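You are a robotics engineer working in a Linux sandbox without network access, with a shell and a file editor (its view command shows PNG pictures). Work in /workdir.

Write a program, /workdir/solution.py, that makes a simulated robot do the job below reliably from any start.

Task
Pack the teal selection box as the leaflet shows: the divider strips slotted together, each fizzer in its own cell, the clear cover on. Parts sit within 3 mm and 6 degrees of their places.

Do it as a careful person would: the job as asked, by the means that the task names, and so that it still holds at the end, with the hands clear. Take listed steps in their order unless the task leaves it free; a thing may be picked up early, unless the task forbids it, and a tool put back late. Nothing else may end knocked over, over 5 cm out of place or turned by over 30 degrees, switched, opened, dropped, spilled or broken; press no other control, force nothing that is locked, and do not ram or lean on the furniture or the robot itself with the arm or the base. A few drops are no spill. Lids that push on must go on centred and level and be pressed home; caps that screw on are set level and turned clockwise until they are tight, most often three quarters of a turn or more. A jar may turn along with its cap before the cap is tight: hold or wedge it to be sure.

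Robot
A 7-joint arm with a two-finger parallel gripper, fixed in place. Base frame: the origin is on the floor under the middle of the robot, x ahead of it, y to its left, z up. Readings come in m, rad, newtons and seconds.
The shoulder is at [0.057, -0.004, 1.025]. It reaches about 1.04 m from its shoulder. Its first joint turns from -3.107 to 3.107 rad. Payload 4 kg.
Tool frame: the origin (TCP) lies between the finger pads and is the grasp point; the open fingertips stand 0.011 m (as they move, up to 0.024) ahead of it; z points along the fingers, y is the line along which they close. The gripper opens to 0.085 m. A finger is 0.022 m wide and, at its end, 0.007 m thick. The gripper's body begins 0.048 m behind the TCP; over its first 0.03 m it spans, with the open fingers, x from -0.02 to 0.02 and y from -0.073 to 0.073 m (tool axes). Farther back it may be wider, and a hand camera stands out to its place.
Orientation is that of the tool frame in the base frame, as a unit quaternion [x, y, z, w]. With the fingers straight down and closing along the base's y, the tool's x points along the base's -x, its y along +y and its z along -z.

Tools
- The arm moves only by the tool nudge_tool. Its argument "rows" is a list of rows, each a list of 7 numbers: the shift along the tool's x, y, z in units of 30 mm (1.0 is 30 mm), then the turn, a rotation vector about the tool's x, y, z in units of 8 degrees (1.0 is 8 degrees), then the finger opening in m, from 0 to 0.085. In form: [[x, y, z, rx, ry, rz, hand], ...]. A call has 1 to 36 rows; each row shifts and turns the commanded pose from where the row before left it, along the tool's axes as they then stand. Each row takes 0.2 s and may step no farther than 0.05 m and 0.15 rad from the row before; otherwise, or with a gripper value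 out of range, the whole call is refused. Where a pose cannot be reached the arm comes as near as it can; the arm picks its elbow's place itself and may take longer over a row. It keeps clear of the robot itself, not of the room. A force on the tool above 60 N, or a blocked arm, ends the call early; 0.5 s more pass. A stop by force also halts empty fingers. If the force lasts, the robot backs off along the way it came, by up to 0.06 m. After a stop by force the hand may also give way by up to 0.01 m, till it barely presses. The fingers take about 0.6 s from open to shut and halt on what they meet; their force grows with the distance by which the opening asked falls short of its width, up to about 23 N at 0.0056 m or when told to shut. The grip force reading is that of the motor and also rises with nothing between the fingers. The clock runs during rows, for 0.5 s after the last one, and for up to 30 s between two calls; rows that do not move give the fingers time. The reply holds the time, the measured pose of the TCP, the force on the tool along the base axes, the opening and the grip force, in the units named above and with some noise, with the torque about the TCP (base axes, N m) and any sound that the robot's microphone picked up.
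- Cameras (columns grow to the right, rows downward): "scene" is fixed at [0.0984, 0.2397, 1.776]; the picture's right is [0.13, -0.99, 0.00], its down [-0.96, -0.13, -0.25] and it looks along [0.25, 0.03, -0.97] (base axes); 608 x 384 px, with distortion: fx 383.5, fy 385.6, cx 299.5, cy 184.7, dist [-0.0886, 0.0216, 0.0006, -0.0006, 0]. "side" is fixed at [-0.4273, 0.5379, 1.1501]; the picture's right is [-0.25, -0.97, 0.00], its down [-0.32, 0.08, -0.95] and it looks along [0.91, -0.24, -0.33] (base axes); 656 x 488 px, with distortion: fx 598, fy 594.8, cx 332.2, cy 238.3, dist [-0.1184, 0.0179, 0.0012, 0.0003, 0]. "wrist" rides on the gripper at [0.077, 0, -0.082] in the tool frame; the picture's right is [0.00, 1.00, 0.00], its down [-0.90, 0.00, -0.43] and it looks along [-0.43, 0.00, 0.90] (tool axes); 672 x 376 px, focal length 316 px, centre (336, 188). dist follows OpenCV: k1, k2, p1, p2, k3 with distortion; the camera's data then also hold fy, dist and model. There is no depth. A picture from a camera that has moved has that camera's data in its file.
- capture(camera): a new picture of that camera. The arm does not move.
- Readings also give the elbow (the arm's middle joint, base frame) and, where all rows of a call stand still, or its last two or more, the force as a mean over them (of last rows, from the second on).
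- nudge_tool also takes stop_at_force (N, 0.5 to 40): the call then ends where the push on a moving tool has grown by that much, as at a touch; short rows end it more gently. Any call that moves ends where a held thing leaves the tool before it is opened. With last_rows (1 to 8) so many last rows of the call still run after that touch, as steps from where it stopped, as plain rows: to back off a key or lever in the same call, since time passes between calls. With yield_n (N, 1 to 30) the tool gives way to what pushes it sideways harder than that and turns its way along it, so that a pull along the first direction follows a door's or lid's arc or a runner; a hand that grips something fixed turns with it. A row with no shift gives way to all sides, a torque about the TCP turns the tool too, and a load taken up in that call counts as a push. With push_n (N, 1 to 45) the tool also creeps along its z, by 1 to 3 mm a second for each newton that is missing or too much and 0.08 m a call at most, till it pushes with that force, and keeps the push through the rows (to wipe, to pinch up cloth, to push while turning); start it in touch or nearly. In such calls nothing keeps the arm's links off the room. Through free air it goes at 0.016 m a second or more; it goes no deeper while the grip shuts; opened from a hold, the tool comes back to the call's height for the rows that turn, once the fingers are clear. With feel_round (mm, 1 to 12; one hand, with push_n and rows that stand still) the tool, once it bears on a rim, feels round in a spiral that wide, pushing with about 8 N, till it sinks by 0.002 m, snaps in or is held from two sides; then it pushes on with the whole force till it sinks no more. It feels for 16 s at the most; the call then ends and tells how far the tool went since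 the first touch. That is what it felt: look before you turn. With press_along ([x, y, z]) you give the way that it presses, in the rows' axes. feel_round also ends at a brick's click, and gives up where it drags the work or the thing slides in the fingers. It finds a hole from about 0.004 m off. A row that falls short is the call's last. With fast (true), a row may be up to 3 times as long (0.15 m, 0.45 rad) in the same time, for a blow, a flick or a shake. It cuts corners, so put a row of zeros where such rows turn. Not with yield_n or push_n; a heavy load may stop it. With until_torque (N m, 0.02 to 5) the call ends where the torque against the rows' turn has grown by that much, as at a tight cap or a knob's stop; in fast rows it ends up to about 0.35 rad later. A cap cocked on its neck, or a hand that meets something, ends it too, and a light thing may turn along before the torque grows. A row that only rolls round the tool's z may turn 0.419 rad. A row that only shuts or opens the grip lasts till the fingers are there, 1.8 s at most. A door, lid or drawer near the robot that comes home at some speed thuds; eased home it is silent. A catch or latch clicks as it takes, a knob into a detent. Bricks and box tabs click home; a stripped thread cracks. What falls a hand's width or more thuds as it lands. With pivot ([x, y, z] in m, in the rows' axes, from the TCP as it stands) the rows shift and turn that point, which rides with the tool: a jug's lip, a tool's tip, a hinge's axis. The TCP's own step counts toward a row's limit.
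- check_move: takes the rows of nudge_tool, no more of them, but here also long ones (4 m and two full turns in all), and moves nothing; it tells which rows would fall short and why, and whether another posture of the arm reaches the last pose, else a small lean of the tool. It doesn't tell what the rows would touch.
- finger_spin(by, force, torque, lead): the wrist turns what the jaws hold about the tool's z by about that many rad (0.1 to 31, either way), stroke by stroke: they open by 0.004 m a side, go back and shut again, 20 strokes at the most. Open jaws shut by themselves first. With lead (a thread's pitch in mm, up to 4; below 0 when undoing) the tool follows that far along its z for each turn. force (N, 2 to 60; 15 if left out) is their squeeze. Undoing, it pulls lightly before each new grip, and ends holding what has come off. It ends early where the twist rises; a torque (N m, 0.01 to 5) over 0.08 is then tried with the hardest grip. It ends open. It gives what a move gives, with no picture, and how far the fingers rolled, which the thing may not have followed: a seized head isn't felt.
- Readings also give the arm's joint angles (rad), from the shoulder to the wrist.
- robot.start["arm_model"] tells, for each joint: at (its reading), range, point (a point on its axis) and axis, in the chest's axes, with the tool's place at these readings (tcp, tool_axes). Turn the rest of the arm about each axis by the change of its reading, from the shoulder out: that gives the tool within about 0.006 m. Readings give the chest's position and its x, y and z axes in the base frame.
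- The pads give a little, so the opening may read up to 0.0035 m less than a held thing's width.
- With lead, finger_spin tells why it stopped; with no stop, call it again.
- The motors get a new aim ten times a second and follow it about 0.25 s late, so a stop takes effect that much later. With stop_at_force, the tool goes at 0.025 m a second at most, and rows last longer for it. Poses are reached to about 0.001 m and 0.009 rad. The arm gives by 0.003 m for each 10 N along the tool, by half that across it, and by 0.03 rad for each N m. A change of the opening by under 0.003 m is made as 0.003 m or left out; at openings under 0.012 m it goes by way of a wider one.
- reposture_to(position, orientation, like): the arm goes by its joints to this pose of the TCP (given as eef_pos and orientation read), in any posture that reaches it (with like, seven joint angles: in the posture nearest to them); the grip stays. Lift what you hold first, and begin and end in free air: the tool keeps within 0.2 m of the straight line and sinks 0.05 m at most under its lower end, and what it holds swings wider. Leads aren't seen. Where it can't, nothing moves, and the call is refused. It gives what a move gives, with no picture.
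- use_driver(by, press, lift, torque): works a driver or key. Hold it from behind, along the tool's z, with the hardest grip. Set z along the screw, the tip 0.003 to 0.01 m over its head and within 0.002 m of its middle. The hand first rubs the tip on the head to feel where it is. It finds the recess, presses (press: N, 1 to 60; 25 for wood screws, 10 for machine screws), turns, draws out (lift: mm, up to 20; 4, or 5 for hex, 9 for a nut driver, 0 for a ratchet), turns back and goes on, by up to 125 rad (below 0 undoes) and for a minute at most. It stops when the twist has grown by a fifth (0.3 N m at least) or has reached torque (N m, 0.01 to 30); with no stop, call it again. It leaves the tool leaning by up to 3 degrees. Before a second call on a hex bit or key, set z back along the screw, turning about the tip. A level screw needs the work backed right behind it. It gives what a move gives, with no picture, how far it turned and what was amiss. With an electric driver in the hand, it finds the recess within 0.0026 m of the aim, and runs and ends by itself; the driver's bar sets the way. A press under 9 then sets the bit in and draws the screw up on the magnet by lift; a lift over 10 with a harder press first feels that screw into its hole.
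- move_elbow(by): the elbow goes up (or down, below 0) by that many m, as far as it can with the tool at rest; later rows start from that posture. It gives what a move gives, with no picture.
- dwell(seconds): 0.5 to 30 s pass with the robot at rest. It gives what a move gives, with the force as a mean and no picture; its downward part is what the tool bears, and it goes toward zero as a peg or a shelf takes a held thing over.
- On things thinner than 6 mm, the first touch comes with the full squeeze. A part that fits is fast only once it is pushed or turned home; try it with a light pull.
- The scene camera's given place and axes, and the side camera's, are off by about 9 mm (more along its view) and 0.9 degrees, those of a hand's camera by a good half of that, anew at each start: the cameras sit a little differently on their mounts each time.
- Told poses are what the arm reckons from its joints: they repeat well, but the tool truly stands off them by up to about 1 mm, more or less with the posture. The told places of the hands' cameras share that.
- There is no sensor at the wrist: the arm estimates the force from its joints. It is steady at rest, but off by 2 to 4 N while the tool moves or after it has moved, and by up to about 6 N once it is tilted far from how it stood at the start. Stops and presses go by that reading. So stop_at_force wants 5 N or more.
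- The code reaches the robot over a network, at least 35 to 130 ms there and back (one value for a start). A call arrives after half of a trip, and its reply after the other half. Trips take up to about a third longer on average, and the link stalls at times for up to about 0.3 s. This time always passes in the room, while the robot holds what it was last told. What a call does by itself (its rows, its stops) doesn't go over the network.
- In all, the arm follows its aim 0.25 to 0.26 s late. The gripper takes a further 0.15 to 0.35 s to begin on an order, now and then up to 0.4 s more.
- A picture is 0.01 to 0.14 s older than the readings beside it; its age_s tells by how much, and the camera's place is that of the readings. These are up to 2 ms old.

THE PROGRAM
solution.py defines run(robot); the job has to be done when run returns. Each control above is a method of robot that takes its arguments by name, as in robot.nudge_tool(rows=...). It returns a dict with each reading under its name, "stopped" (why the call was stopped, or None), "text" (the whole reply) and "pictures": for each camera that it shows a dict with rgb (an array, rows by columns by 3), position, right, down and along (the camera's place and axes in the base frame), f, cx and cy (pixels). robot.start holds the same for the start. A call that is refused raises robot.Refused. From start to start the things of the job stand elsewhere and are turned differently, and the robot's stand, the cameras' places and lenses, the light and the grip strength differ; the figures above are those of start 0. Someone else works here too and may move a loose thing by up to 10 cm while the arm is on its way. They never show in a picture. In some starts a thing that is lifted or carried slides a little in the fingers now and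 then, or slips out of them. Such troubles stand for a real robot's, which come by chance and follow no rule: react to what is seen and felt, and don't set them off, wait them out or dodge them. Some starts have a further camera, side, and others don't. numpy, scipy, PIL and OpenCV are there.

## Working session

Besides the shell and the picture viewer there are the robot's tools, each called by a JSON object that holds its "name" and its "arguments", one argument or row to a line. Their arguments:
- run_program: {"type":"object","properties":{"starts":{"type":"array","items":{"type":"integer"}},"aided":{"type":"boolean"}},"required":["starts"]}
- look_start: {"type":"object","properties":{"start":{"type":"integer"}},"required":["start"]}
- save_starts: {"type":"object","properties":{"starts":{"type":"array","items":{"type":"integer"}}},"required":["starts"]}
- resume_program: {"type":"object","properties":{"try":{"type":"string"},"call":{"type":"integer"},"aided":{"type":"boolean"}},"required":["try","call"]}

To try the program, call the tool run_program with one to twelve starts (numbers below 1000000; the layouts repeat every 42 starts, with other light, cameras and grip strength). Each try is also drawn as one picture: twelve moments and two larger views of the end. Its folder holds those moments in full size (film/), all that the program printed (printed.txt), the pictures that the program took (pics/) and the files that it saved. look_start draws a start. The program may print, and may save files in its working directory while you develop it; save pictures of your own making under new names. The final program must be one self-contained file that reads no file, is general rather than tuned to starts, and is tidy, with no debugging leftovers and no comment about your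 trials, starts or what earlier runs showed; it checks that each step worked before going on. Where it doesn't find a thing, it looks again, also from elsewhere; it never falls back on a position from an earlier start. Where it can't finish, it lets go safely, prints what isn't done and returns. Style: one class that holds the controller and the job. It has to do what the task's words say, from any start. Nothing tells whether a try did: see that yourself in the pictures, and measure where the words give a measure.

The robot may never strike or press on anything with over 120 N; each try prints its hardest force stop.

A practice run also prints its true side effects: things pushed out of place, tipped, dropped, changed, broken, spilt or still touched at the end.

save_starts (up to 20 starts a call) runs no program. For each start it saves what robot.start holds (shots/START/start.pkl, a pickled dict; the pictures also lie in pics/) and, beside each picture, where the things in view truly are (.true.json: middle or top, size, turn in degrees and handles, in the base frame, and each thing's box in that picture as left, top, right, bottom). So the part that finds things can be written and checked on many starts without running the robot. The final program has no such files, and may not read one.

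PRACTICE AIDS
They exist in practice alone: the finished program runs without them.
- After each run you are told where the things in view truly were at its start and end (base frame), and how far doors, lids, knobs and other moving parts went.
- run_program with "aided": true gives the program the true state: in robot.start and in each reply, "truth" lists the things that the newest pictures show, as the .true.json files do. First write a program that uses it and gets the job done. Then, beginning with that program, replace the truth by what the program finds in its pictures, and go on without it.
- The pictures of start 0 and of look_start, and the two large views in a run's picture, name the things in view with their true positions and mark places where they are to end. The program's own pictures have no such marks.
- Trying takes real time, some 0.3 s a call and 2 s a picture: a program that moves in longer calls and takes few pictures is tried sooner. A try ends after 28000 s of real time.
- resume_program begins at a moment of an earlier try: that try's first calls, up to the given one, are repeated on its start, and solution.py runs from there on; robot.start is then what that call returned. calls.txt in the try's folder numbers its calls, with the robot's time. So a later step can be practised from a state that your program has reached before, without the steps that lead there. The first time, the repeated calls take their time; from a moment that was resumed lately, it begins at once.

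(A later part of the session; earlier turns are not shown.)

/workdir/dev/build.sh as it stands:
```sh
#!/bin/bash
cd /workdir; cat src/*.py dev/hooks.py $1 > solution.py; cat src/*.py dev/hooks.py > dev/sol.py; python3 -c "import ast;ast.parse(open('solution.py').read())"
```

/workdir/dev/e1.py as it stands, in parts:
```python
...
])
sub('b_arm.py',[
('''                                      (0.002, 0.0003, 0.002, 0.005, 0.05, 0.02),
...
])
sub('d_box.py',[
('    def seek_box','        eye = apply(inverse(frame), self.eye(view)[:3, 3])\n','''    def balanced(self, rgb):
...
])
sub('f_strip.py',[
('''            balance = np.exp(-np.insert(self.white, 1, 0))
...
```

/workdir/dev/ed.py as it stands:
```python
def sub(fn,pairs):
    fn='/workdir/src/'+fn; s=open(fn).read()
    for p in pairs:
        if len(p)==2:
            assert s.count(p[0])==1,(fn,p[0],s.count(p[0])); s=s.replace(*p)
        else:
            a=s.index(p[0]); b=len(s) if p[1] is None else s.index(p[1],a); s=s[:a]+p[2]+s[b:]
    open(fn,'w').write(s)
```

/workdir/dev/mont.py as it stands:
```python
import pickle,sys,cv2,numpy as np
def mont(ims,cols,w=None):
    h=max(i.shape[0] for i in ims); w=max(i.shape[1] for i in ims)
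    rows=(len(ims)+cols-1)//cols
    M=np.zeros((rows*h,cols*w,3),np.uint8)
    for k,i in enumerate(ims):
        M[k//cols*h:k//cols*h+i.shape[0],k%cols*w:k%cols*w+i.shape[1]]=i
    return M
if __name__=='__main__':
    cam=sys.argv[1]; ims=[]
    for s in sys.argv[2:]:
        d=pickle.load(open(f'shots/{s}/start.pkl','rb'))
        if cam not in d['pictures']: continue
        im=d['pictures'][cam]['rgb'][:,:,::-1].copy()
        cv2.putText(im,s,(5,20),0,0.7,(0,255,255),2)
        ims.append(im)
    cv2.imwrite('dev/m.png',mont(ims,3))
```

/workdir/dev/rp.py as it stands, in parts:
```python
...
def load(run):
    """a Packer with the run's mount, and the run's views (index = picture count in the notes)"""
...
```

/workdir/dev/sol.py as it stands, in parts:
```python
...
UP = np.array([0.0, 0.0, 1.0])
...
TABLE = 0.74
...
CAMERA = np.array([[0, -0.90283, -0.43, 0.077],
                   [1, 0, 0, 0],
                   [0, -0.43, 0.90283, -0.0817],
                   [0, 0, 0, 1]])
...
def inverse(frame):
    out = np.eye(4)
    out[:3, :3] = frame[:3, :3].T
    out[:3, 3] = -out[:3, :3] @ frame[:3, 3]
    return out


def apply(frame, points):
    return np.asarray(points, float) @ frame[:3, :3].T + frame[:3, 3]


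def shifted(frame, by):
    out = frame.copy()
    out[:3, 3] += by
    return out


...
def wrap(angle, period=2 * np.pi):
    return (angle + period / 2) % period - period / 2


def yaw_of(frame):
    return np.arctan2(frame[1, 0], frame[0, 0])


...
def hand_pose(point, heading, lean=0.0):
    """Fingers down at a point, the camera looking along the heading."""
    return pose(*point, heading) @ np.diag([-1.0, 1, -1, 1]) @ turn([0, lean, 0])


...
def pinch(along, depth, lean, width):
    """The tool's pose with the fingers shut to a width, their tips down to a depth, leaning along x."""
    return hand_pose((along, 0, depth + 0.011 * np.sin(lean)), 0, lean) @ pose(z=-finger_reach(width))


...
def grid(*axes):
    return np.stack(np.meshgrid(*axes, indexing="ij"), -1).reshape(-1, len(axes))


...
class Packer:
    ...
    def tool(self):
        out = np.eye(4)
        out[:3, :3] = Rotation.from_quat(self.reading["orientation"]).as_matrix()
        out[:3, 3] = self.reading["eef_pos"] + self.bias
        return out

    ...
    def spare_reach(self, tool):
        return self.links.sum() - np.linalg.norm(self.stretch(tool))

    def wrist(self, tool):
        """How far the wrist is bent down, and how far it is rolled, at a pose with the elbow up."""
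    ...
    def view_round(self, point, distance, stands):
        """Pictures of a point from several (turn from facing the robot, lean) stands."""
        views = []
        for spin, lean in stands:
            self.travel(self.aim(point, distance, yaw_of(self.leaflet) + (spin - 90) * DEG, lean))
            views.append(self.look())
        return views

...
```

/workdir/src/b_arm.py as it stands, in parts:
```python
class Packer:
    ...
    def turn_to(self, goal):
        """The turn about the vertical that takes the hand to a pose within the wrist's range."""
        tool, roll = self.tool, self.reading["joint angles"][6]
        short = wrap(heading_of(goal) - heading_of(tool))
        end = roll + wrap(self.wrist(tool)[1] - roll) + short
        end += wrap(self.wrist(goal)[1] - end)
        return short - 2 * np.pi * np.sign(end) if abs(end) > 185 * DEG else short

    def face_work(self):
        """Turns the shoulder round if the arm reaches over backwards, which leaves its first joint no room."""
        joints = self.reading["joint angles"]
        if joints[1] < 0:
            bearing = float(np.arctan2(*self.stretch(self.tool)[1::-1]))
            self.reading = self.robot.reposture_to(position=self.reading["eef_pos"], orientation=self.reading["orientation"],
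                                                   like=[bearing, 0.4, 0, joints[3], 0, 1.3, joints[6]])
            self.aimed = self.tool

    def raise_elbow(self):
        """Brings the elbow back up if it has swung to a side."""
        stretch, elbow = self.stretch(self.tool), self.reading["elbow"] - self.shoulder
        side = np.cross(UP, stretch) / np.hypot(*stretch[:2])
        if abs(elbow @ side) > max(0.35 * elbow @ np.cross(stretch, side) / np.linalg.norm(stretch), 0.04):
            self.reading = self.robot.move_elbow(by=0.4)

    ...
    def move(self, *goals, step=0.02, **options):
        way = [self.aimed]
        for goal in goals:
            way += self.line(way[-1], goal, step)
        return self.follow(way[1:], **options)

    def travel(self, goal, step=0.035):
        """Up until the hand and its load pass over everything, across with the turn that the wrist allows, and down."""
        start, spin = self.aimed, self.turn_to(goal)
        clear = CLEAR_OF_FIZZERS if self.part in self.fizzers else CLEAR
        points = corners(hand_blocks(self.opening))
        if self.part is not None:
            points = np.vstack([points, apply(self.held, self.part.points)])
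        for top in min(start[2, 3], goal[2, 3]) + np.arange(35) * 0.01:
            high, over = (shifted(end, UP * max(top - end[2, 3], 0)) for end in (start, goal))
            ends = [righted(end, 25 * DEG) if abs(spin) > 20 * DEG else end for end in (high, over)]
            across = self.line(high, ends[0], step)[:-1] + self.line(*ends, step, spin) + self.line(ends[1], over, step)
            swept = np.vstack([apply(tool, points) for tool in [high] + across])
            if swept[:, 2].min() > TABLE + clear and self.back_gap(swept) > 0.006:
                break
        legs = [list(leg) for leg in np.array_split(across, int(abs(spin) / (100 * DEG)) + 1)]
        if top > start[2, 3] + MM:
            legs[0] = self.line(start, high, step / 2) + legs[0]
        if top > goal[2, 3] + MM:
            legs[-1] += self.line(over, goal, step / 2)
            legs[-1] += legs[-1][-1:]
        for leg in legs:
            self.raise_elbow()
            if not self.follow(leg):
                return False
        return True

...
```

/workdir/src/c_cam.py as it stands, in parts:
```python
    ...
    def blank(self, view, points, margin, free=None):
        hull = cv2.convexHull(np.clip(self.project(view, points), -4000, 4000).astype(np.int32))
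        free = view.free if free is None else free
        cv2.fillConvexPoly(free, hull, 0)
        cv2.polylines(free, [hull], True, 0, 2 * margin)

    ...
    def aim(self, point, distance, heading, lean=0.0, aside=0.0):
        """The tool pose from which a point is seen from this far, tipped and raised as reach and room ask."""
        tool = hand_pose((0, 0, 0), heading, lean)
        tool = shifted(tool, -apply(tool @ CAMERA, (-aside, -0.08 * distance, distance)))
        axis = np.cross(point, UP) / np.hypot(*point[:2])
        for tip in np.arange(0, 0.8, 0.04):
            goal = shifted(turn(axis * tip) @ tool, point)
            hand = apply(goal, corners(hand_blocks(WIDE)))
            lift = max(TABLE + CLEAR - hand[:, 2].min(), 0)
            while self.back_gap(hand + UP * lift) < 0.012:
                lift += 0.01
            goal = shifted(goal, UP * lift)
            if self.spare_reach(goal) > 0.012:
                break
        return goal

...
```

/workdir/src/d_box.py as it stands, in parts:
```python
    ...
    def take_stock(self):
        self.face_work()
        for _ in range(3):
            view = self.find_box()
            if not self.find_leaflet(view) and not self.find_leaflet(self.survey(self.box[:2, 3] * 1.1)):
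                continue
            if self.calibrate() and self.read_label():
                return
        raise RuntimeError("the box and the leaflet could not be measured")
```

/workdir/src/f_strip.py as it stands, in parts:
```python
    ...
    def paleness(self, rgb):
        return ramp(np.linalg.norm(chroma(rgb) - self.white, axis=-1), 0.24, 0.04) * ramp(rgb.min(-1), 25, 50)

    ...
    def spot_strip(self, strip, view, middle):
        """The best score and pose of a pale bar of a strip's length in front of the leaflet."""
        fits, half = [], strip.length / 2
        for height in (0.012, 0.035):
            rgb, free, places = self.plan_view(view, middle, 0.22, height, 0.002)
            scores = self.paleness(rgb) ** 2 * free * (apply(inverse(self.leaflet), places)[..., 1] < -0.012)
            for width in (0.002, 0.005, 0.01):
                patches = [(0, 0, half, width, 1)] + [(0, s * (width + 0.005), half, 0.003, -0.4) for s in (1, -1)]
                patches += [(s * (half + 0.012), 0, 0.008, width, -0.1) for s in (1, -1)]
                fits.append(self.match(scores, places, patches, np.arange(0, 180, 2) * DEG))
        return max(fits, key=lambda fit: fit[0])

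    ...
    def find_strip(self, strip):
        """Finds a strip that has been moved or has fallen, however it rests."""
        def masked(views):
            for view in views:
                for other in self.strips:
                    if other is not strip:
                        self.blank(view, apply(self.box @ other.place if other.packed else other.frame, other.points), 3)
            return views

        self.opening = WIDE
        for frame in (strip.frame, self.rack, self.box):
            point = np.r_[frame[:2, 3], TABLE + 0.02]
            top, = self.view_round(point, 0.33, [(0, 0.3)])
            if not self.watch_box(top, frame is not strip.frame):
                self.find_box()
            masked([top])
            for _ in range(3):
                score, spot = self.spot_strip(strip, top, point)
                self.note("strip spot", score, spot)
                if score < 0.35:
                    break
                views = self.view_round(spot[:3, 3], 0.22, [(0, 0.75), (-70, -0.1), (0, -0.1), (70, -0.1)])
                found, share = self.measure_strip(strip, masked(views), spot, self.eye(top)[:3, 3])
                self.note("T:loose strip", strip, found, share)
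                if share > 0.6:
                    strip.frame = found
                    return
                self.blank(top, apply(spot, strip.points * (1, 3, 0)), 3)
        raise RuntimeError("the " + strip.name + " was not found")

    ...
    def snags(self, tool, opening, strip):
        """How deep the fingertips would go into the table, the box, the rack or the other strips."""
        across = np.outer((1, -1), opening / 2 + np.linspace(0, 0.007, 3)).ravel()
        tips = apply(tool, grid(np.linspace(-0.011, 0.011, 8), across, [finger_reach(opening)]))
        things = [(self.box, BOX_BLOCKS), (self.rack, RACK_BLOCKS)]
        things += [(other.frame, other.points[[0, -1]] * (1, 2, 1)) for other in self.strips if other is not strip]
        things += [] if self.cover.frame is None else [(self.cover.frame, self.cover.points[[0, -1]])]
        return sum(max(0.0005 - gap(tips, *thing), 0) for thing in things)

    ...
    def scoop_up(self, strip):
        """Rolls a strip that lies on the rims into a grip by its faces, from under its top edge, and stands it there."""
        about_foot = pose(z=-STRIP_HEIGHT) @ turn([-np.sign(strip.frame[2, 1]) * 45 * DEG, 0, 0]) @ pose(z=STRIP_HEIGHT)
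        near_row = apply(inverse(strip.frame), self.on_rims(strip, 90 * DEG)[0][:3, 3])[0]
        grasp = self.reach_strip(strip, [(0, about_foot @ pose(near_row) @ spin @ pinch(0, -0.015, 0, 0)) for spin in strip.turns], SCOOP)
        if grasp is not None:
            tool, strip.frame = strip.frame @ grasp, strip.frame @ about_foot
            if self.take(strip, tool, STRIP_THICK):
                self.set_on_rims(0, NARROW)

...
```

```bash
cd /workdir/runs; for s in 1052 1006 1004; do echo == $s; sed -n '/EMULATED/,$p' 023_start$s/notes.txt | grep 'loose\|gripped\|missed\|LOST\|STOP\|grasp' | cut -c1-230; done
```

```text
== 1052
111/33 LOST right strip <516.2 280.6 847.1 | 179.85 3.60 -0.54>
123/38 loose strip right strip <543.1 220.5 747.9 | -12.20 -128.82 114.74> 0.89 | true-est [-0.10 0.80 -0.20] yaw -0.3 tilt 90/96.6
123/38 strip grasp 7.66 2.50 <10.4 -21.0 -13.4 | -83.37 -0.00 -0.00>
130/40 STOP stopped in row 6: the force on the tool changed by as much as was asked; the commanded pose now lies on the row's line, as far along as the tool got
130/40 at grasp <-0.3 0.3 -3.1 | 0.00 0.10 0.04>
130/40 missed 0.0305 0.0222
145/45 loose strip right strip <543.1 220.4 748.0 | -12.27 -128.47 115.23> 0.84 | true-est [-0.20 0.90 -0.20] yaw -0.3 tilt 90/96.2
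145/45 strip grasp 7.70 2.70 <15.6 -21.1 -13.3 | -83.76 0.00 0.00>
151/47 at grasp <0.3 0.1 -2.3 | -0.38 -0.21 0.08>
152/47 gripped right strip <543.6 220.8 747.7 | -11.89 -127.85 115.59> 0.0221 0.0222 42.50 <-15.8 -10.9 24.7 | 84.14 0.11 -0.22> | true-est [-0.70 0.40 0.20] yaw -0.3 tilt 90/95.8
170/52 loose strip right strip <467.9 367.8 768.6 | -83.95 -34.75 38.79> 0.95 | true-est [-0.90 0.60 -0.30] yaw -0.1 tilt 90/88.6
170/52 strip grasp 0.22 0 <-0.7 -22.1 0.1 | -135.00 0.00 0.00>
177/54 at grasp <0.3 0.3 -0.6 | -0.20 0.04 0.03>
178/54 gripped right strip <473.7 363.5 786.5 | -41.89 -16.07 45.71> 0.0031 0.0030 36.70 <0.3 0.0 9.8 | -179.80 0.04 -0.06> | true-est [-4.10 2.90 -10.50] yaw -0.3 tilt 90/43.6
181/54 STOP stopped in row 4: the force on the tool changed by as much as was asked; the commanded pose now lies on the row's line, as far along as the tool got
193/59 loose strip right strip <488.9 571.3 763.5 | 17.51 43.51 128.80> 0.44 | true-est [-75.20 -109.60 0.30] yaw -87.8 tilt 1/37.1
202/63 loose strip right strip <476.9 360.8 788.2 | -1.01 2.05 47.23> 0.90 | true-est [-0.70 0.50 0.80] yaw -0.2 tilt 2/2.2
202/63 strip grasp 0.0602 0.0283 <-18.0 0.0 11.8 | 180.00 -0.00 0.00>
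208/65 at grasp <-0.3 0.3 0.2 | -0.30 0.29 0.10>
209/65 gripped right strip <478.4 361.4 788.5 | -0.90 2.05 47.12> 0.0024 0.0030 35.70 <18.3 0.0 11.7 | -179.70 0.16 -0.46> | true-est [-2.10 -0.10 0.50] yaw -0.1 tilt 2/2.2
== 1006
85/25 LOST left strip <641.8 229.7 847.0 | 179.30 12.95 0.18>
97/30 loose strip left strip <692.3 189.7 755.7 | 29.77 103.53 90.53> 0.86 | true-est [-0.50 -0.90 -1.10] yaw -0.5 tilt 91/92.3
97/30 strip grasp 2.60 0.78 <-15.6 18.2 -11.7 | -0.00 124.66 -129.85>
104/32 STOP stopped in row 3: the force on the tool changed by as much as was asked; the commanded pose now lies on the row's line, as far along as the tool got
104/32 at grasp <0.7 -0.5 -23.9 | 0.55 0.21 -0.03>
104/32 missed 0.0294 0.0221
119/37 loose strip left strip <692.2 189.7 755.6 | 29.83 103.93 90.05> 0.88 | true-est [-0.40 -1.00 -1.10] yaw -0.5 tilt 91/92.7
119/37 strip grasp 3.19 1.20 <-26.0 18.1 -11.9 | 0.00 -124.13 130.35>
126/39 STOP stopped in row 3: the force on the tool changed by as much as was asked; the commanded pose now lies on the row's line, as far along as the tool got
126/39 at grasp <0.3 -0.6 -22.2 | 0.39 -0.01 0.06>
126/39 missed 0.0294 0.0221
141/44 loose strip left strip <692.3 189.8 755.7 | 29.58 103.26 90.77> 0.83 | true-est [-0.50 -1.00 -1.10] yaw -0.5 tilt 91/92.0
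141/44 strip grasp 3.78 1.61 <-36.4 18.3 -11.6 | -0.00 125.01 -129.51>
148/46 STOP stopped in row 3: the force on the tool changed by as much as was asked; the commanded pose now lies on the row's line, as far along as the tool got
148/46 at grasp <-0.4 -0.3 -19.4 | 0.09 -0.01 0.13>
148/46 missed 0.0304 0.0221
164/51 loose strip left strip <692.2 189.8 755.5 | 29.55 103.29 90.68> 0.88 | true-est [-0.40 -1.00 -0.90] yaw -0.5 tilt 91/92.0
164/51 strip grasp 4.14 3.42 <31.2 22.0 -11.8 | -0.00 -124.96 129.56>
171/53 at grasp <-0.6 0.5 -0.5 | 0.34 -0.16 -0.22>
172/53 gripped left strip <692.2 189.5 755.9 | 30.02 103.16 90.36> 0.0221 0.0221 36.50 <31.9 -11.0 22.9 | -0.43 124.54 -129.90> | true-est [-0.30 -0.80 -1.30] yaw -0.0 tilt 91/92.1
192/58 loose strip left strip <618.4 299.1 769.3 | -81.93 -42.34 46.24> 0.97 | true-est [-0.60 -1.10 -1.10] yaw 0.2 tilt 90/88.9
192/58 strip grasp 0.16 0 <0.5 -22.1 0.1 | -135.00 0.00 0.00>
199/60 at grasp <0.8 -0.0 -0.3 | 0.06 0.22 -0.20>
200/60 gripped left strip <625.4 295.1 787.9 | -41.73 -20.22 54.31> 0.0032 0.0030 31.70 <-1.4 -0.0 9.6 | 179.94 0.31 0.35> | true-est [-4.60 1.40 -12.10] yaw 0.5 tilt 90/44.5
204/60 STOP stopped in row 5: the force on the tool changed by as much as was asked; the commanded pose now lies on the row's line, as far along as the tool got
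219/65 loose strip left strip <628.4 295.2 789.2 | -1.08 1.96 56.52> 0.93 | true-est [-1.20 -0.90 -0.20] yaw 0.5 tilt 2/2.1
219/65 strip grasp 0.25 0.10 <-18.0 0.0 11.8 | 180.00 -0.00 0.00>
226/67 at grasp <0.0 0.6 0.4 | 0.19 -0.11 0.11>
227/67 gripped left strip <629.8 295.8 789.4 | -1.08 1.96 56.56> 0.0026 0.0030 30.90 <18.0 0.0 11.3 | 179.81 -0.17 -0.17> | true-est [-2.50 -1.50 -0.40] yaw 0.4 tilt 2/2.1
== 1004
82/25 LOST left strip <604.7 140.9 846.5 | 179.61 -9.90 0.54>
94/30 loose strip left strip <642.5 89.8 755.4 | 38.12 101.84 114.06> 0.90 | true-est [-1.10 0.10 -0.50] yaw 0.4 tilt 88/85.2
94/30 strip grasp 1.41 0.28 <5.2 17.7 -9.5 | 0.00 132.52 -121.81>
101/32 at grasp <-0.1 -0.2 0.4 | -0.01 -0.10 -0.01>
102/32 gripped left strip <643.1 89.9 755.8 | 38.15 101.81 114.03> 0.0221 0.0222 40.90 <5.3 -11.0 16.5 | 0.12 -132.48 121.76> | true-est [-1.70 -0.00 -0.90] yaw 0.4 tilt 88/85.2
119/37 loose strip left strip <556.0 241.7 769.1 | -84.47 -33.29 37.44> 0.93 | true-est [-0.80 -0.00 -0.90] yaw -0.3 tilt 90/88.7
119/37 strip grasp 0.22 0 <0.3 -22.1 0.1 | -135.00 0.00 0.00>
126/39 at grasp <0.5 0.5 0.6 | 0.08 0.13 -0.11>
127/39 gripped left strip <562.4 237.1 787.8 | -42.56 -15.27 43.98> 0.0033 0.0030 36.00 <-0.7 0.0 8.7 | 179.92 0.17 0.20> | true-est [-4.60 2.50 -11.90] yaw -0.4 tilt 90/44.0
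131/39 STOP stopped in row 4: the force on the tool changed by as much as was asked; the commanded pose now lies on the row's line, as far along as the tool got
145/44 loose strip left strip <564.0 235.4 788.9 | -1.12 2.20 45.63> 0.91 | true-est [-0.70 -0.00 0.10] yaw 0.4 tilt 2/2.4
145/44 strip grasp 0.15 0.0466 <-18.0 0.0 11.8 | 180.00 -0.00 0.00>
152/46 at grasp <0.4 0.5 0.6 | 0.11 -0.11 -0.19>
153/46 gripped left strip <564.6 236.9 789.3 | -1.12 2.09 45.50> 0.0023 0.0030 35.20 <17.6 -0.0 11.2 | 179.89 0.30 -0.18> | true-est [-1.40 -1.60 -0.30] yaw 0.5 tilt 2/2.3
```

```bash
cd /workdir/dev; cat > jl.py <<'E'
from rp import *
p,V=load(sys.argv[1]); a,b=int(sys.argv[2]),int(sys.argv[3])
for i,(name,kw,out) in enumerate(p.L['log']):
    if a<=i+1<=b:
        if 'joint angles' in out:
            p.reading=out; print(i+1,name,np.round(out['joint angles'],2),np.round(out['eef_pos'],3),'z',np.round(p.tool[:3,2],2),'model',np.round(p.wrist(p.tool),2),'spare %.3f'%p.spare_reach(p.tool))
        else: print(i+1,name)
E
python3 jl.py 023_1027 37 56;  python3 jl.py 023_1028 86 108; grep -h -A1 'STOP' ../runs/023_start{1004,1006,1052,1068}/notes.txt | grep short | cut -c1-70
cat > jm.py <<'E'
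from rp import *
for d in sorted(glob.glob('/workdir/runs/01[46]_*')+glob.glob('/workdir/runs/023_*')):
    L=pickle.load(open(d+'/log.pkl','rb')); J=np.array([o['joint angles'] for n,k,o in L['log'] if 'joint angles' in o])
    print(d[14:],'min',np.round(J.min(0),2),'max',np.round(J.max(0),2))
E
python3 jm.py
```

```text
37 nudge_tool [ 0.56  0.68  0.37  1.6  -0.3   0.92 -0.94] [0.534 0.17  0.848] z [-0.    0.01 -1.  ] model [ 0.89 -1.19] spare 0.214
38 nudge_tool [ 0.24  0.26 -0.06  1.8  -0.16  0.82  0.57] [0.493 0.175 0.99 ] z [ 0.21  0.2  -0.96] model [0.82 0.59] spare 0.271
39 capture
40 nudge_tool [-1.09  0.9  -1.05  2.36 -0.46 -0.15  1.64] [0.476 0.044 0.844] z [ 0.49  0.48 -0.73] model [-0.17  2.87] spare 0.446
41 capture
42 move_elbow [-0.54  0.58 -0.21  2.38  1.33 -0.58 -0.23] [0.475 0.045 0.844] z [ 0.49  0.48 -0.73] model [-0.18  2.87] spare 0.447
43 nudge_tool [ 0.78  0.94  1.21  1.51  2.25 -1.42 -3.06] [0.548 0.097 0.875] z [-0.09  0.04 -0.99] model [ 1.08 -0.57] spare 0.189
44 capture
45 move_elbow [ 0.78  0.94  1.21  1.51  2.26 -1.42 -3.06] [0.548 0.097 0.875] z [-0.09  0.04 -0.99] model [ 1.07 -0.57] spare 0.189
46 nudge_tool [ 0.8   0.84  1.    1.51  2.5  -1.25 -2.08] [0.545 0.112 0.876] z [-0.07 -0.07 -1.  ] model [1.08 0.49] spare 0.188
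47 capture
48 move_elbow [ 0.53  0.7   0.47  1.5   2.88 -1.1  -2.39] [0.545 0.112 0.876] z [-0.07 -0.07 -1.  ] model [1.08 0.49] spare 0.188
49 nudge_tool [ 0.74  0.65  0.69  1.67  2.77 -0.95 -1.09] [0.53  0.116 0.876] z [ 0.04 -0.09 -1.  ] model [0.9  1.61] spare 0.230
50 capture
51 move_elbow [ 0.53  0.59  0.35  1.66  3.02 -0.9  -1.32] [0.528 0.116 0.875] z [ 0.04 -0.09 -1.  ] model [0.89 1.61] spare 0.232
52 nudge_tool [ 0.78  0.76  0.87  1.64  2.54 -1.09 -2.33] [0.524 0.118 0.86 ] z [-0.04 -0.03 -1.  ] model [0.94 0.27] spare 0.221
53 move_elbow [ 0.45  0.64  0.3   1.62  2.95 -0.96 -2.68] [0.523 0.118 0.86 ] z [-0.04 -0.03 -1.  ] model [0.94 0.27] spare 0.222
54 nudge_tool [ 0.94  1.52  1.99  1.72  1.69 -1.98 -3.06] [0.519 0.119 0.847] z [-0.  0. -1.] model [ 0.83 -0.99] spare 0.242
55 capture
56 nudge_tool [ 0.95  1.63  2.04  1.76  1.61 -2.05 -3.06] [0.51  0.126 0.824] z [-0. -0. -1.] model [ 0.76 -1.01] spare 0.254
86 nudge_tool [ 0.67  0.38  0.03  1.62 -0.07  0.86  0.2 ] [0.475 0.332 0.99 ] z [ 0.2   0.2  -0.96] model [0.86 0.18] spare 0.221
87 capture
88 nudge_tool [ 1.04  0.62  0.15  2.02 -0.11 -0.24 -0.04] [0.441 0.471 0.867] z [ 0.48  0.49 -0.73] model [-0.24 -2.85] spare 0.333
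89 capture
90 nudge_tool [ 0.92  1.09  0.42  0.56 -0.47  1.54 -1.12] [0.508 0.521 0.898] z [-0.06  0.07 -1.  ] model [ 1.51 -1.23] spare 0.027
91 capture
92 nudge_tool [ 0.92  1.16  0.31  0.36 -0.29  1.66 -0.02] [0.502 0.534 0.899] z [-0.02 -0.02 -1.  ] model [ 1.65 -0.08] spare 0.011
93 capture
94 nudge_tool [ 1.    1.11  0.28  0.48 -0.16  1.57  1.15] [0.489 0.54  0.899] z [ 0.07 -0.06 -1.  ] model [1.57 1.07] spare 0.020
95 capture
96 nudge_tool [ 0.74  0.93 -0.18  0.92  0.11  1.4   3.04] [0.472 0.444 0.886] z [-0.09 -0.06 -0.99] model [1.4  3.12] spare 0.075
97 nudge_tool [ 0.45  1.44 -1.86  0.98  1.59  2.05  3.06] [0.465 0.413 0.883] z [-0.05 -0.16 -0.99] model [ 1.4  -2.62] spare 0.089
98 capture
99 move_elbow [ 0.44  1.43 -1.83  0.97  1.57  2.03  3.06] [0.465 0.414 0.884] z [-0.05 -0.16 -0.99] model [ 1.4  -2.62] spare 0.088
100 nudge_tool [ 0.21  1.19 -1.44  1.19  1.1   1.57  1.45] [0.481 0.388 0.889] z [-0.07  0.03 -1.  ] model [1.18 2.14] spare 0.129
101 move_elbow [ 0.54  0.8  -0.33  1.21  0.18  1.19  1.97] [0.48  0.388 0.889] z [-0.07  0.03 -1.  ] model [1.18 2.14] spare 0.129
102 nudge_tool [ 0.77  0.74  0.13  1.26 -0.08  1.16  0.49] [0.498 0.363 0.894] z [ 0.   -0.02 -1.  ] model [1.15 0.42] spare 0.137
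103 nudge_tool [ 0.82  0.79  0.46  1.21 -0.42  1.29 -0.76] [0.513 0.339 0.899] z [-0.09  0.04 -0.99] model [ 1.23 -0.99] spare 0.125
104 capture
105 nudge_tool [ 0.76  0.82  0.19  1.09 -0.13  1.34  0.21] [0.511 0.355 0.899] z [-0.07 -0.07 -0.99] model [1.34 0.12] spare 0.103
106 capture
107 nudge_tool [ 0.71  0.74 -0.06  1.25  0.15  1.18  1.21] [0.494 0.357 0.899] z [ 0.05 -0.09 -0.99] model [1.18 1.24] spare 0.137
108 capture
131/39 short <1.3 0.7 -11.0 | 0.08 0.06 -0.00> [0.36 0.83 -0.14 1.41 0
104/32 short <0.7 -0.5 -23.9 | 0.55 0.21 -0.03> [0.69 1.06 0.73 1.15 -
126/39 short <0.3 -0.6 -22.2 | 0.39 -0.01 0.06> [0.68 1.08 0.78 1.12 -
148/46 short <-0.4 -0.3 -19.4 | 0.09 -0.01 0.13> [0.66 1.09 0.77 1.09 
204/60 short <0.9 0.1 -10.5 | 0.20 -0.22 -0.07> [0.36 1.03 -0.27 0.99 
85/27 short <0.7 0.5 -7.2 | -0.02 -0.11 0.14> [0.77 0.88 -0.28 1.41 0.
130/40 short <-0.3 0.3 -3.1 | 0.00 0.10 0.04> [0.24 0.87 -0.38 1.53 0.
181/54 short <0.5 0.3 -10.7 | 0.04 0.02 0.09> [0.64 0.82 -0.13 1.43 0.
57/19 short <-76.4 166.3 2.0 | 0.04 0.17 98.77> [0.57 0.83 0.22 1.26 -
176/52 short <-0.3 0.4 -8.9 | 0.07 0.07 0.03> [0.63 0.93 -0.0470 1.17 
014_start42 min [-0.23  0.21 -0.86  0.35 -0.9   0.16 -2.49] max [1.74 1.28 0.94 2.25 0.83 1.76 2.6 ]
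014_start43 min [ 0.26  0.34 -0.61  0.26 -0.72  0.32 -2.38] max [1.91 1.38 0.98 2.1  0.77 1.87 2.47]
014_start45 min [ 0.03  0.32 -0.67  0.29 -0.73  0.11 -1.99] max [1.88 1.28 1.1  2.36 0.56 1.69 1.92]
014_start46 min [-0.3   0.3  -0.68  0.26 -0.78  0.2  -1.76] max [1.68 1.26 0.77 2.2  0.45 1.57 2.86]
014_start51 min [-0.    0.3  -0.72  0.35 -0.68  0.87 -1.46] max [1.46 1.09 1.06 1.7  0.25 1.62 1.92]
014_start52 min [ 0.23  0.33 -0.66  0.3  -0.7   0.18 -2.18] max [1.51 1.27 0.83 2.06 0.54 1.69 1.82]
014_start66 min [-0.06  0.26 -0.65  0.37 -0.67  0.19 -1.41] max [1.68 1.22 1.18 2.28 0.57 1.67 2.15]
014_start67 min [ 0.22  0.32 -0.65  0.26 -0.75  0.12 -2.3 ] max [1.64 1.41 0.97 2.36 0.77 1.81 1.83]
016_start109 min [ 0.07  0.56 -0.59  0.48 -0.5   0.64 -1.66] max [1.29 1.14 0.72 1.47 0.41 1.67 1.71]
016_start85 min [ 0.14  0.34 -0.6   0.25 -0.75  0.26 -2.2 ] max [1.98 1.38 0.98 2.11 0.72 1.71 2.34]
016_start87 min [-0.16  0.24 -0.69  0.29 -0.69  0.17 -2.41] max [2.   1.34 0.76 2.16 0.78 1.68 2.77]
016_start88 min [-0.2   0.31 -0.81  0.22 -0.77  0.17 -1.68] max [1.68 1.25 0.88 2.19 0.55 1.6  2.18]
016_start89 min [-0.13  0.3  -0.67  0.44 -0.81  0.14 -1.63] max [1.7  1.23 0.79 2.25 0.61 1.63 1.98]
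016_start90 min [ 0.04  0.22 -0.59  0.4  -0.73  0.08 -2.21] max [1.84 1.23 1.25 2.48 0.59 1.67 1.96]
016_start91 min [-0.12  0.3  -0.55  0.39 -0.8   0.14 -1.57] max [1.57 1.14 0.87 2.35 0.62 1.63 2.08]
016_start92 min [-0.04  0.39 -0.61  0.47 -0.54  1.06 -2.83] max [0.75 1.2  0.64 1.63 0.22 1.7  1.94]
016_start93 min [-0.28  0.32 -0.71  0.23 -0.72  0.26 -1.72] max [2.01 1.3  0.79 2.06 0.47 1.77 2.38]
016_start94 min [-0.31  0.41 -0.67  0.2  -0.84  0.28 -1.9 ] max [1.89 1.31 0.97 2.03 0.51 1.77 2.8 ]
016_start95 min [-0.01  0.41 -0.66  0.29 -0.8   0.21 -1.69] max [1.62 1.27 0.8  2.18 0.55 1.72 2.14]
016_start97 min [-0.19  0.31 -0.7   0.29 -0.7   0.17 -2.87] max [1.77 1.26 0.75 2.42 0.54 1.8  2.84]
023_start1003 min [-0.3   0.43 -0.76  0.34 -0.63 -0.39 -1.55] max [1.05 1.23 0.67 2.1  1.06 1.62 2.79]
023_start1004 min [-0.94  0.2  -0.92  0.51 -1.42 -0.48 -1.44] max [1.31 1.07 0.99 2.34 0.9  1.54 2.44]
023_start1006 min [-0.6   0.28 -0.92  0.25 -1.55 -0.33 -1.36] max [1.16 1.27 0.82 2.09 0.99 1.69 2.94]
023_start1019 min [-0.68  0.37 -0.79  0.38 -2.2   0.13 -1.52] max [1.   1.16 0.94 2.24 0.28 1.67 2.92]
023_start1026 min [ 0.14  0.37 -0.58  0.46 -0.53 -0.46 -1.54] max [1.43 1.1  0.9  2.3  0.22 1.58 1.71]
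023_start1027 min [-1.14  0.18 -1.21  0.89 -0.56 -2.05 -3.07] max [1.65 1.65 2.07 2.4  3.06 1.44 2.74]
023_start1028 min [-0.4   0.38 -1.86  0.23 -0.64 -0.5  -1.84] max [1.3  1.44 0.6  2.39 1.59 2.05 3.06]
023_start1052 min [-0.62  0.32 -1.02  0.41 -0.62 -0.63 -1.68] max [1.67 1.13 1.08 2.47 0.73 1.61 2.26]
023_start1068 min [-0.45  0.26 -0.84  0.36 -0.53 -0.46 -1.55] max [1.43 1.14 0.87 2.27 0.7  1.59 1.73]
```

```bash
cd /workdir/dev; cat > jm2.py <<'E'
from rp import *
for d in ['016_start90','014_start45','016_start97','014_start67','016_start89']:
    L=pickle.load(open('/workdir/runs/'+d+'/log.pkl','rb')); p=Packer(NS(start=L['start'])); N=open('/workdir/runs/'+d+'/notes.txt').read().split('\n')
    for i,(n,k,o) in enumerate(L['log']):
        if 'joint angles' in o and (o['joint angles'][5]<0.35 or o['joint angles'][3]>2.3) and n=='nudge_tool':
            p.reading=o; nx=[l for l in N if l and int(l.split('/')[0])>i][0]
            print(d,i+1,np.round(o['joint angles'],2),np.round(o['eef_pos'],2),'z',np.round(p.tool[:3,2],2),'bend %.2f spare %.2f'%(p.wrist(p.tool)[0],p.spare_reach(p.tool)),nx[:30])
E
python3 jm2.py
```

```text
016_start90 120 [ 1.16  0.39  0.09  2.24  0.31  0.2  -0.59] [0.28 0.36 0.85] z [ 0.24  0.25 -0.94] bend 0.18 spare 0.40 126/39 fits [[0 0.90 0.93] [0 
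016_start90 187 [ 0.5   0.58 -0.12  1.99  0.09  0.23  0.07] [0.47 0.29 0.82] z [ 0.26  0.22 -0.94] bend 0.23 spare 0.33 188/54 box 1.00 <-0.2 -0.3 -0.
016_start90 208 [ 0.5   0.59  0.06  1.95 -0.46  0.29  0.7 ] [0.51 0.25 0.82] z [ 0.25  0.23 -0.94] bend 0.26 spare 0.31 209/60 box 1.00 <-0.1 -0.2 -0.
016_start90 230 [ 0.24  0.62 -0.48  2.01  0.    0.33  0.91] [0.39 0.32 0.82] z [ 0.02  0.34 -0.94] bend 0.33 spare 0.34 231/66 box 1.00 <0.1 -0.1 -0.0
016_start90 232 [ 1.27  0.48  0.29  2.06 -0.18  0.28 -0.07] [0.32 0.4  0.85] z [ 0.24  0.24 -0.94] bend 0.28 spare 0.34 239/69 fits [[0 0.87 0.90] [0 
016_start90 252 [ 0.64  0.5  -0.08  2.17  0.13  0.12 -0.05] [0.4  0.29 0.82] z [ 0.25  0.24 -0.94] bend 0.12 spare 0.38 253/72 box 1.00 <-0.0 0.0 -0.0
016_start90 273 [ 0.61  0.5   0.07  2.17 -0.61  0.15  0.75] [0.43 0.26 0.82] z [ 0.26  0.23 -0.94] bend 0.13 spare 0.38 274/78 box 1.00 <-0.3 -0.3 0.0
016_start90 275 [ 1.28  0.27  0.37  2.48 -0.61  0.08  0.44] [0.26 0.27 0.85] z [ 0.24  0.25 -0.94] bend 0.07 spare 0.47 281/81 fits [[90 0.27 0.21] [9
016_start90 303 [ 0.39  0.52 -0.04  2.12 -0.46  0.19  0.75] [0.47 0.22 0.82] z [ 0.25  0.23 -0.94] bend 0.17 spare 0.36 304/88 box 1.00 <0.0 0.3 -0.0 
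016_start90 305 [ 1.06  0.58  0.3   2.   -0.52  0.26  0.37] [0.4  0.37 0.82] z [ 0.25  0.22 -0.94] bend 0.23 spare 0.33 306/89 box 1.00 <0.2 -0.4 -0.0
016_start90 307 [ 0.86  0.57  0.2   2.02 -0.51  0.24  0.5 ] [0.44 0.33 0.82] z [ 0.26  0.23 -0.94] bend 0.20 spare 0.33 308/90 box 1.00 <0.1 0.1 -0.0 
016_start90 309 [ 0.67  0.58  0.12  2.   -0.5   0.25  0.61] [0.47 0.29 0.82] z [ 0.26  0.23 -0.94] bend 0.22 spare 0.33 310/91 box 1.00 <-0.2 0.1 0.0 
016_start90 311 [ 0.51  0.59  0.07  1.96 -0.48  0.29  0.7 ] [0.51 0.25 0.82] z [ 0.25  0.23 -0.94] bend 0.26 spare 0.31 312/92 box 1.00 <-0.1 -0.2 -0.
016_start90 313 [ 1.04  0.51  0.24  2.17 -0.52  0.15  0.38] [0.36 0.33 0.82] z [ 0.25  0.23 -0.94] bend 0.13 spare 0.38 314/93 box 1.00 <-0.2 0.1 0.0 
016_start90 315 [ 0.79  0.5   0.11  2.18 -0.49  0.13  0.49] [0.4  0.3  0.82] z [ 0.25  0.23 -0.94] bend 0.12 spare 0.38 316/94 box 1.00 <0.1 0.0 -0.0 
016_start90 317 [ 0.57  0.51  0.01  2.16 -0.45  0.14  0.6 ] [0.43 0.26 0.82] z [ 0.25  0.23 -0.94] bend 0.13 spare 0.38 318/95 box 1.00 <0.3 -0.1 -0.0
016_start90 319 [ 0.38  0.52 -0.05  2.12 -0.46  0.18  0.75] [0.47 0.22 0.82] z [ 0.25  0.23 -0.94] bend 0.17 spare 0.36 320/96 box 1.00 <-0.3 -0.0 0.0
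014_start45 187 [ 0.85  0.64  0.16  1.84 -0.41  0.34  0.47] [0.46 0.38 0.82] z [ 0.23  0.25 -0.94] bend 0.32 spare 0.28 188/53 box 1.00 [1.00 1.00] <-
014_start45 210 [ 1.01  0.65  0.42  1.88 -0.56  0.35  0.31] [0.48 0.34 0.82] z [ 0.3   0.17 -0.94] bend 0.30 spare 0.29 211/59 box 1.00 [1.00 1.00] <-
014_start45 291 [ 0.51  0.65 -0.33  1.9   0.03  0.33  0.55] [0.4  0.39 0.82] z [ 0.09  0.33 -0.94] bend 0.33 spare 0.30 292/80 box 1.00 [1.00 1.00] <0
014_start45 293 [ 1.35  0.49  0.29  2.05 -0.08  0.29 -0.25] [0.29 0.42 0.85] z [ 0.24  0.24 -0.94] bend 0.29 spare 0.34 299/83 fits [[1 0.90 0.93] [1 
014_start45 313 [ 1.2   0.6   0.45  2.   -0.5   0.28  0.12] [0.4  0.36 0.82] z [ 0.3   0.17 -0.94] bend 0.24 spare 0.33 314/86 box 1.00 [1.00 1.00] <-
014_start45 338 [ 0.78  0.49  0.18  2.03 -0.46  0.31  0.56] [0.44 0.31 0.85] z [ 0.24  0.25 -0.94] bend 0.28 spare 0.33 345/94 fits [[3 0.87 0.90] [8 
014_start45 346 [ 0.32  0.33 -0.25  2.36 -0.05  0.11  0.3 ] [0.37 0.21 0.85] z [ 0.24  0.25 -0.94] bend 0.11 spare 0.44 352/97 fits [[2 0.14 0.17] [90
014_start45 375 [ 0.67  0.54  0.07  2.08  0.    0.18 -0.1 ] [0.46 0.27 0.82] z [ 0.3   0.17 -0.94] bend 0.17 spare 0.35 376/104 box 1.00 [1.00 1.00] <
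016_start97 220 [ 0.28  0.66 -0.23  1.84  0.02  0.33  0.38] [0.53 0.27 0.82] z [ 0.23  0.25 -0.94] bend 0.33 spare 0.28 221/62 box 1.00 <0.2 0.2 -0.0 
016_start97 243 [ 1.25  0.52  0.36  1.99 -0.35  0.33  0.12] [0.35 0.41 0.85] z [ 0.24  0.24 -0.94] bend 0.31 spare 0.32 250/71 fits [[0 0.85 0.88] [0 
016_start97 263 [ 0.45  0.54 -0.22  2.11  0.11  0.17  0.18] [0.42 0.29 0.82] z [ 0.21  0.27 -0.94] bend 0.17 spare 0.36 264/74 box 0.99 <-0.0 0.3 -0.0
016_start97 265 [ 1.41  0.46  0.29  2.1   0.01  0.27 -0.4 ] [0.27 0.41 0.85] z [ 0.25  0.24 -0.94] bend 0.27 spare 0.35 271/77 fits [[16 0.85 0.88] [1
016_start97 284 [ 0.54  0.54  0.04  2.08 -0.6   0.24  0.91] [0.46 0.26 0.82] z [ 0.23  0.25 -0.94] bend 0.20 spare 0.35 285/80 box 0.81 <-0.2 1.0 -0.0
016_start97 286 [ 1.77  0.31  0.4   2.42  0.51  0.17 -1.11] [0.17 0.33 0.85] z [ 0.25  0.24 -0.94] bend 0.15 spare 0.45 292/83 fits [[11 0.14 0.17] [1
014_start67 355 [ 0.71  0.32 -0.06  2.36  0.08  0.12 -0.05] [0.33 0.26 0.85] z [ 0.24  0.24 -0.94] bend 0.12 spare 0.44 361/97 fits [[6 0.18 0.21] [85
016_start89 170 [ 0.87  0.6   0.17  1.94  0.08  0.28 -0.42] [0.46 0.33 0.82] z [ 0.31  0.13 -0.94] bend 0.28 spare 0.31 171/50 box 1.00 <-0.2 -0.1 -0.
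016_start89 192 [ 0.64  0.6   0.18  1.94 -0.6   0.31  0.76] [0.5  0.28 0.82] z [ 0.26  0.23 -0.94] bend 0.26 spare 0.31 193/56 box 0.99 <0.4 -0.0 -0.0
016_start89 204 [ 1.7   0.47  0.6   2.17 -0.47  0.27  0.02] [0.24 0.4  0.85] z [ 0.24  0.24 -0.94] bend 0.24 spare 0.37 211/61 fits [[0 0.89 0.92] [0 
016_start89 224 [ 0.44  0.62  0.07  1.89 -0.49  0.34  0.77] [0.54 0.24 0.82] z [ 0.25  0.23 -0.94] bend 0.30 spare 0.29 225/64 box 1.00 <0.0 -0.1 -0.0
016_start89 248 [ 1.33  0.39  0.36  2.25 -0.29  0.2   0.04] [0.29 0.35 0.85] z [ 0.24  0.24 -0.94] bend 0.19 spare 0.40 255/73 fits [[0 0.86 0.89] [0 
016_start89 268 [ 0.57  0.52 -0.04  2.13 -0.28  0.15  0.44] [0.43 0.28 0.82] z [ 0.24  0.24 -0.94] bend 0.14 spare 0.37 269/76 box 1.00 <0.3 0.1 -0.0 
016_start89 270 [ 1.09  0.53  0.24  1.96 -0.26  0.33  0.11] [0.38 0.4  0.85] z [ 0.24  0.24 -0.94] bend 0.32 spare 0.31 277/79 fits [[0 0.86 0.89] [0 
016_start89 290 [ 0.37  0.54 -0.15  2.1  -0.01  0.16  0.25] [0.46 0.24 0.82] z [ 0.26  0.23 -0.94] bend 0.16 spare 0.36 291/82 box 1.00 <0.1 -0.0 -0.0
016_start89 292 [ 0.42  0.5  -0.16  2.02 -0.01  0.29  0.24] [0.46 0.27 0.85] z [ 0.25  0.24 -0.94] bend 0.29 spare 0.33 298/85 fits [[90 0.21 0.21] [9
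016_start89 320 [ 0.18  0.57 -0.24  2.04  0.04  0.21  0.32] [0.5  0.2  0.82] z [ 0.25  0.22 -0.94] bend 0.21 spare 0.34 321/92 box 1.00 <-0.1 0.1 0.0 
016_start89 322 [ 0.79  0.59  0.03  1.96 -0.01  0.25 -0.04] [0.43 0.36 0.82] z [ 0.25  0.22 -0.94] bend 0.25 spare 0.31 323/93 box 0.99 <0.2 0.0 -0.0 
016_start89 324 [ 0.6   0.59 -0.05  1.95  0.    0.25  0.08] [0.47 0.32 0.82] z [ 0.25  0.22 -0.94] bend 0.25 spare 0.31 325/94 box 1.00 <-0.2 -0.0 -0.
016_start89 326 [ 0.42  0.61 -0.13  1.94  0.02  0.25  0.18] [0.5  0.28 0.82] z [ 0.26  0.23 -0.94] bend 0.25 spare 0.31 327/95 box 0.99 <-0.1 0.1 -0.0
016_start89 328 [ 0.25  0.64 -0.2   1.89  0.03  0.29  0.29] [0.54 0.24 0.82] z [ 0.26  0.23 -0.94] bend 0.29 spare 0.30 329/96 box 1.00 <0.1 -0.2 -0.0
016_start89 330 [ 0.8   0.52  0.04  2.13 -0.02  0.14 -0.03] [0.39 0.32 0.82] z [ 0.25  0.23 -0.94] bend 0.14 spare 0.37 331/97 box 1.00 <0.1 0.3 -0.0 
016_start89 332 [ 0.58  0.52 -0.06  2.12  0.01  0.15  0.08] [0.43 0.28 0.82] z [ 0.26  0.23 -0.94] bend 0.15 spare 0.37 333/98 box 1.00 <0.0 -0.2 -0.0
016_start89 334 [ 0.37  0.54 -0.16  2.1   0.04  0.17  0.19] [0.46 0.24 0.82] z [ 0.26  0.22 -0.94] bend 0.17 spare 0.36 335/99 box 1.00 <-0.0 0.3 -0.0
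016_start89 336 [ 0.18  0.57 -0.24  2.05  0.07  0.21  0.3 ] [0.5  0.2  0.82] z [ 0.26  0.22 -0.94] bend 0.21 spare 0.34 337/100 box 1.00 <-0.1 -0.4 0.
```

```bash
cd /workdir/dev; python3 - <<'E'
from ed import sub
sub('b_arm.py',[('    def face_work(self):','    def raise_elbow(self):','''    def untwist(self):
        """Gets the arm out of a posture with the shoulder or the wrist turned over, which leaves its joints no room."""
        joints, stretch = self.reading["joint angles"], self.stretch(self.tool)
        bearing = np.arctan2(stretch[1], stretch[0])
        if joints[1] < 0 and abs(wrap(joints[0] - bearing)) > 1.2 or abs(joints[4]) > 2.2:
            self.note("UNTWIST", joints)
            self.move(shifted(self.tool, UP * max(TABLE + 0.15 - self.tool[2, 3], 0)))
            free = hand_pose((0.48 * np.cos(bearing), 0.48 * np.sin(bearing), TABLE + 0.32), bearing - np.pi)
            self.move(shifted(self.tool, free[:3, 3] - self.tool[:3, 3]))
            self.reading = self.robot.reposture_to(position=free[:3, 3].tolist(),
                                                   orientation=Rotation.from_matrix(free[:3, :3]).as_quat().tolist(),
                                                   like=[float(bearing), 0.3, 0, 1.5, 0, 1.3, 0])
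            self.aimed = self.tool
            self.note("untwisted", self.reading["joint angles"], self.reading["time_s"])

'''),
('''        start, spin = self.aimed, self.turn_to(goal)
''','''        self.untwist()
        start, spin = self.aimed, self.turn_to(goal)
''')])
sub('d_box.py',[('''        self.face_work()
''','')])
sub('c_cam.py',[('for tip in np.arange(0, 0.8, 0.04):','for tip in sorted(np.arange(-15, 20) * 0.04, key=abs):'),
('if self.spare_reach(goal) > 0.012:','if self.spare_reach(goal) > 0.012 and self.wrist(goal)[0] > 0.2:')])
sub('f_strip.py',[('''self.paleness(rgb) ** 2 * free * (apply(inverse(self.leaflet), places)[..., 1] < -0.012)''','''self.paleness(rgb) ** 2 * free'''),
(''' of a strip's length in front of the leaflet."""''',''' of a strip's length."""'''),
('''            masked([top])
''','''            masked([top])
            self.blank(top, apply(self.leaflet, grid([-1, 1], [-0.004, 0.2], [0])), 3)
'''),
('[(0, 0.75), (-70, -0.1), (0, -0.1), (70, -0.1)]','[(-110, -0.1), (0, -0.1), (110, -0.1)]'),
('if share > 0.6:','if share > 0.66:'),
('pinch(0, -0.015, 0, 0)','pinch(0, -0.019, 0, 0)'),
('''[(self.cover.frame, self.cover.points[[0, -1]])]''','''[(self.cover.frame, self.cover.points[[0, -1]] * (1.03, 1.05, 1))]''')])
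E
cat > x_flip.py <<'E'
def _main(p):
    p.take_stock()
    # force a wrist flip as the bad stand did
    point=np.array([0.5,0.1,TABLE+0.02])
    tool = hand_pose((0, 0, 0), yaw_of(p.leaflet) - np.pi/2, 0.75)
    tool = shifted(tool, point-apply(tool @ CAMERA, (0, -0.08 * .22, .22)))
    p.travel(tool); p.note("j",p.reading["joint angles"])
    for k in (-70,0,70,0):
        p.view_round(point,0.22,[(k,-0.1)]); p.note("j",p.reading["joint angles"])
E
./build.sh dev/x_flip.py
```

```text
(no output)
```

{"name": "run_program", "arguments": {
  "starts": [1006,1027],
  "aided": true
}}

```text
start 1006: the program ran to its end; ended at 59 s after 34 calls; force stops 0; side effects: none; picture: runs/024_start1006/film.png
truly, at the start (base frame, m): selection box middle [0.589, 0.35, 0.754], turned -34.0 degrees; long divider strip middle [0.751, 0.116, 0.758], turned -47.0 degrees; selection box cover middle [0.809, 0.169, 0.774], turned -47.0 degrees; short divider strip middle [0.693, 0.145, 0.758], turned -47.0 degrees; short divider strip middle [0.775, 0.055, 0.758], turned -47.0 degrees; short divider strip middle [0.717, 0.085, 0.758], turned -47.0 degrees; heart fizzer middle [0.39, 0.504, 0.763], turned -42.0 degrees; star fizzer middle [0.495, 0.526, 0.763], turned -42.0 degrees; egg fizzer middle [0.282, 0.562, 0.763], turned 23.0 degrees; round fizzer middle [0.316, 0.495, 0.76], turned -155.0 degrees; clover fizzer middle [0.355, 0.702, 0.762], turned 125.0 degrees; flower fizzer middle [0.441, 0.445, 0.763], turned 168.0 degrees; square fizzer middle [0.335, 0.626, 0.763], turned -10.0 degrees; hexagon fizzer middle [0.386, 0.583, 0.763], turned -57.0 degrees; strip and cover board middle [0.78, 0.143, 0.748], turned -47.0 degrees
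truly, at the end (base frame, m): selection box middle [0.589, 0.35, 0.754], turned -34.0 degrees; long divider strip middle [0.751, 0.116, 0.758], turned -47.0 degrees; selection box cover middle [0.809, 0.169, 0.774], turned -47.0 degrees; short divider strip middle [0.693, 0.145, 0.758], turned -47.0 degrees; short divider strip middle [0.775, 0.055, 0.758], turned -47.0 degrees; short divider strip middle [0.717, 0.085, 0.758], turned -47.0 degrees; heart fizzer middle [0.39, 0.504, 0.763], turned -42.0 degrees; star fizzer middle [0.495, 0.526, 0.763], turned -42.0 degrees; egg fizzer middle [0.282, 0.562, 0.763], turned 23.0 degrees; round fizzer middle [0.316, 0.495, 0.76], turned -155.0 degrees; clover fizzer middle [0.355, 0.702, 0.762], turned 125.0 degrees; flower fizzer middle [0.441, 0.445, 0.763], turned 168.0 degrees; square fizzer middle [0.335, 0.626, 0.763], turned -10.0 degrees; hexagon fizzer middle [0.386, 0.583, 0.763], turned -57.0 degrees; strip and cover board middle [0.78, 0.143, 0.748], turned -47.0 degrees
real 59 s, cpu 2 s, 14 pictures

start 1027: the program ran to its end; ended at 53 s after 33 calls; force stops 0; side effects: none; picture: runs/024_start1027/film.png
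truly, at the start (base frame, m): selection box middle [0.437, 0.312, 0.754], turned -52.0 degrees; long divider strip middle [0.606, 0.047, 0.758], turned -44.0 degrees; selection box cover middle [0.661, 0.104, 0.774], turned -44.0 degrees; short divider strip middle [0.546, 0.073, 0.758], turned -44.0 degrees; short divider strip middle [0.634, -0.012, 0.758], turned -44.0 degrees; short divider strip middle [0.574, 0.014, 0.758], turned -44.0 degrees; heart fizzer middle [0.098, 0.493, 0.76], turned 43.0 degrees; star fizzer middle [0.334, 0.435, 0.763], turned 33.0 degrees; egg fizzer middle [0.21, 0.384, 0.759], turned 15.0 degrees; round fizzer middle [0.265, 0.575, 0.763], turned -124.0 degrees; clover fizzer middle [0.255, 0.507, 0.763], turned -146.0 degrees; flower fizzer middle [0.288, 0.394, 0.763], turned -42.0 degrees; square fizzer middle [0.155, 0.542, 0.763], turned 109.0 degrees; hexagon fizzer middle [0.195, 0.478, 0.763], turned -42.0 degrees; fizzer board middle [0.246, 0.488, 0.744], turned -42.0 degrees; kitchen scale tare button middle [0.267, 0.677, 0.759], slid to -0.0 (shut 0.0, open 0.002)
truly, at the end (base frame, m): selection box middle [0.437, 0.312, 0.754], turned -52.0 degrees; long divider strip middle [0.606, 0.047, 0.758], turned -44.0 degrees; selection box cover middle [0.661, 0.104, 0.774], turned -44.0 degrees; short divider strip middle [0.546, 0.073, 0.758], turned -44.0 degrees; short divider strip middle [0.634, -0.012, 0.758], turned -44.0 degrees; short divider strip middle [0.574, 0.014, 0.758], turned -44.0 degrees; heart fizzer middle [0.098, 0.493, 0.76], turned 43.0 degrees; star fizzer middle [0.334, 0.435, 0.763], turned 33.0 degrees; egg fizzer middle [0.21, 0.384, 0.759], turned 15.0 degrees; round fizzer middle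 [0.265, 0.575, 0.763], turned -124.0 degrees; clover fizzer middle [0.255, 0.507, 0.763], turned -146.0 degrees; flower fizzer middle [0.288, 0.394, 0.763], turned -42.0 degrees; square fizzer middle [0.155, 0.542, 0.763], turned 109.0 degrees; hexagon fizzer middle [0.195, 0.478, 0.763], turned -42.0 degrees; strip and cover board middle [0.634, 0.076, 0.748], turned -44.0 degrees; leaflet middle [0.595, 0.438, 0.873], turned -45.0 degrees
truly, parts that move: kitchen scale tare button slides from 0 (shut) to 2 (open) mm: -0 at the start, -0 to -0 on the way, -0 at the end
real 55 s, cpu 2 s, 14 pictures
```

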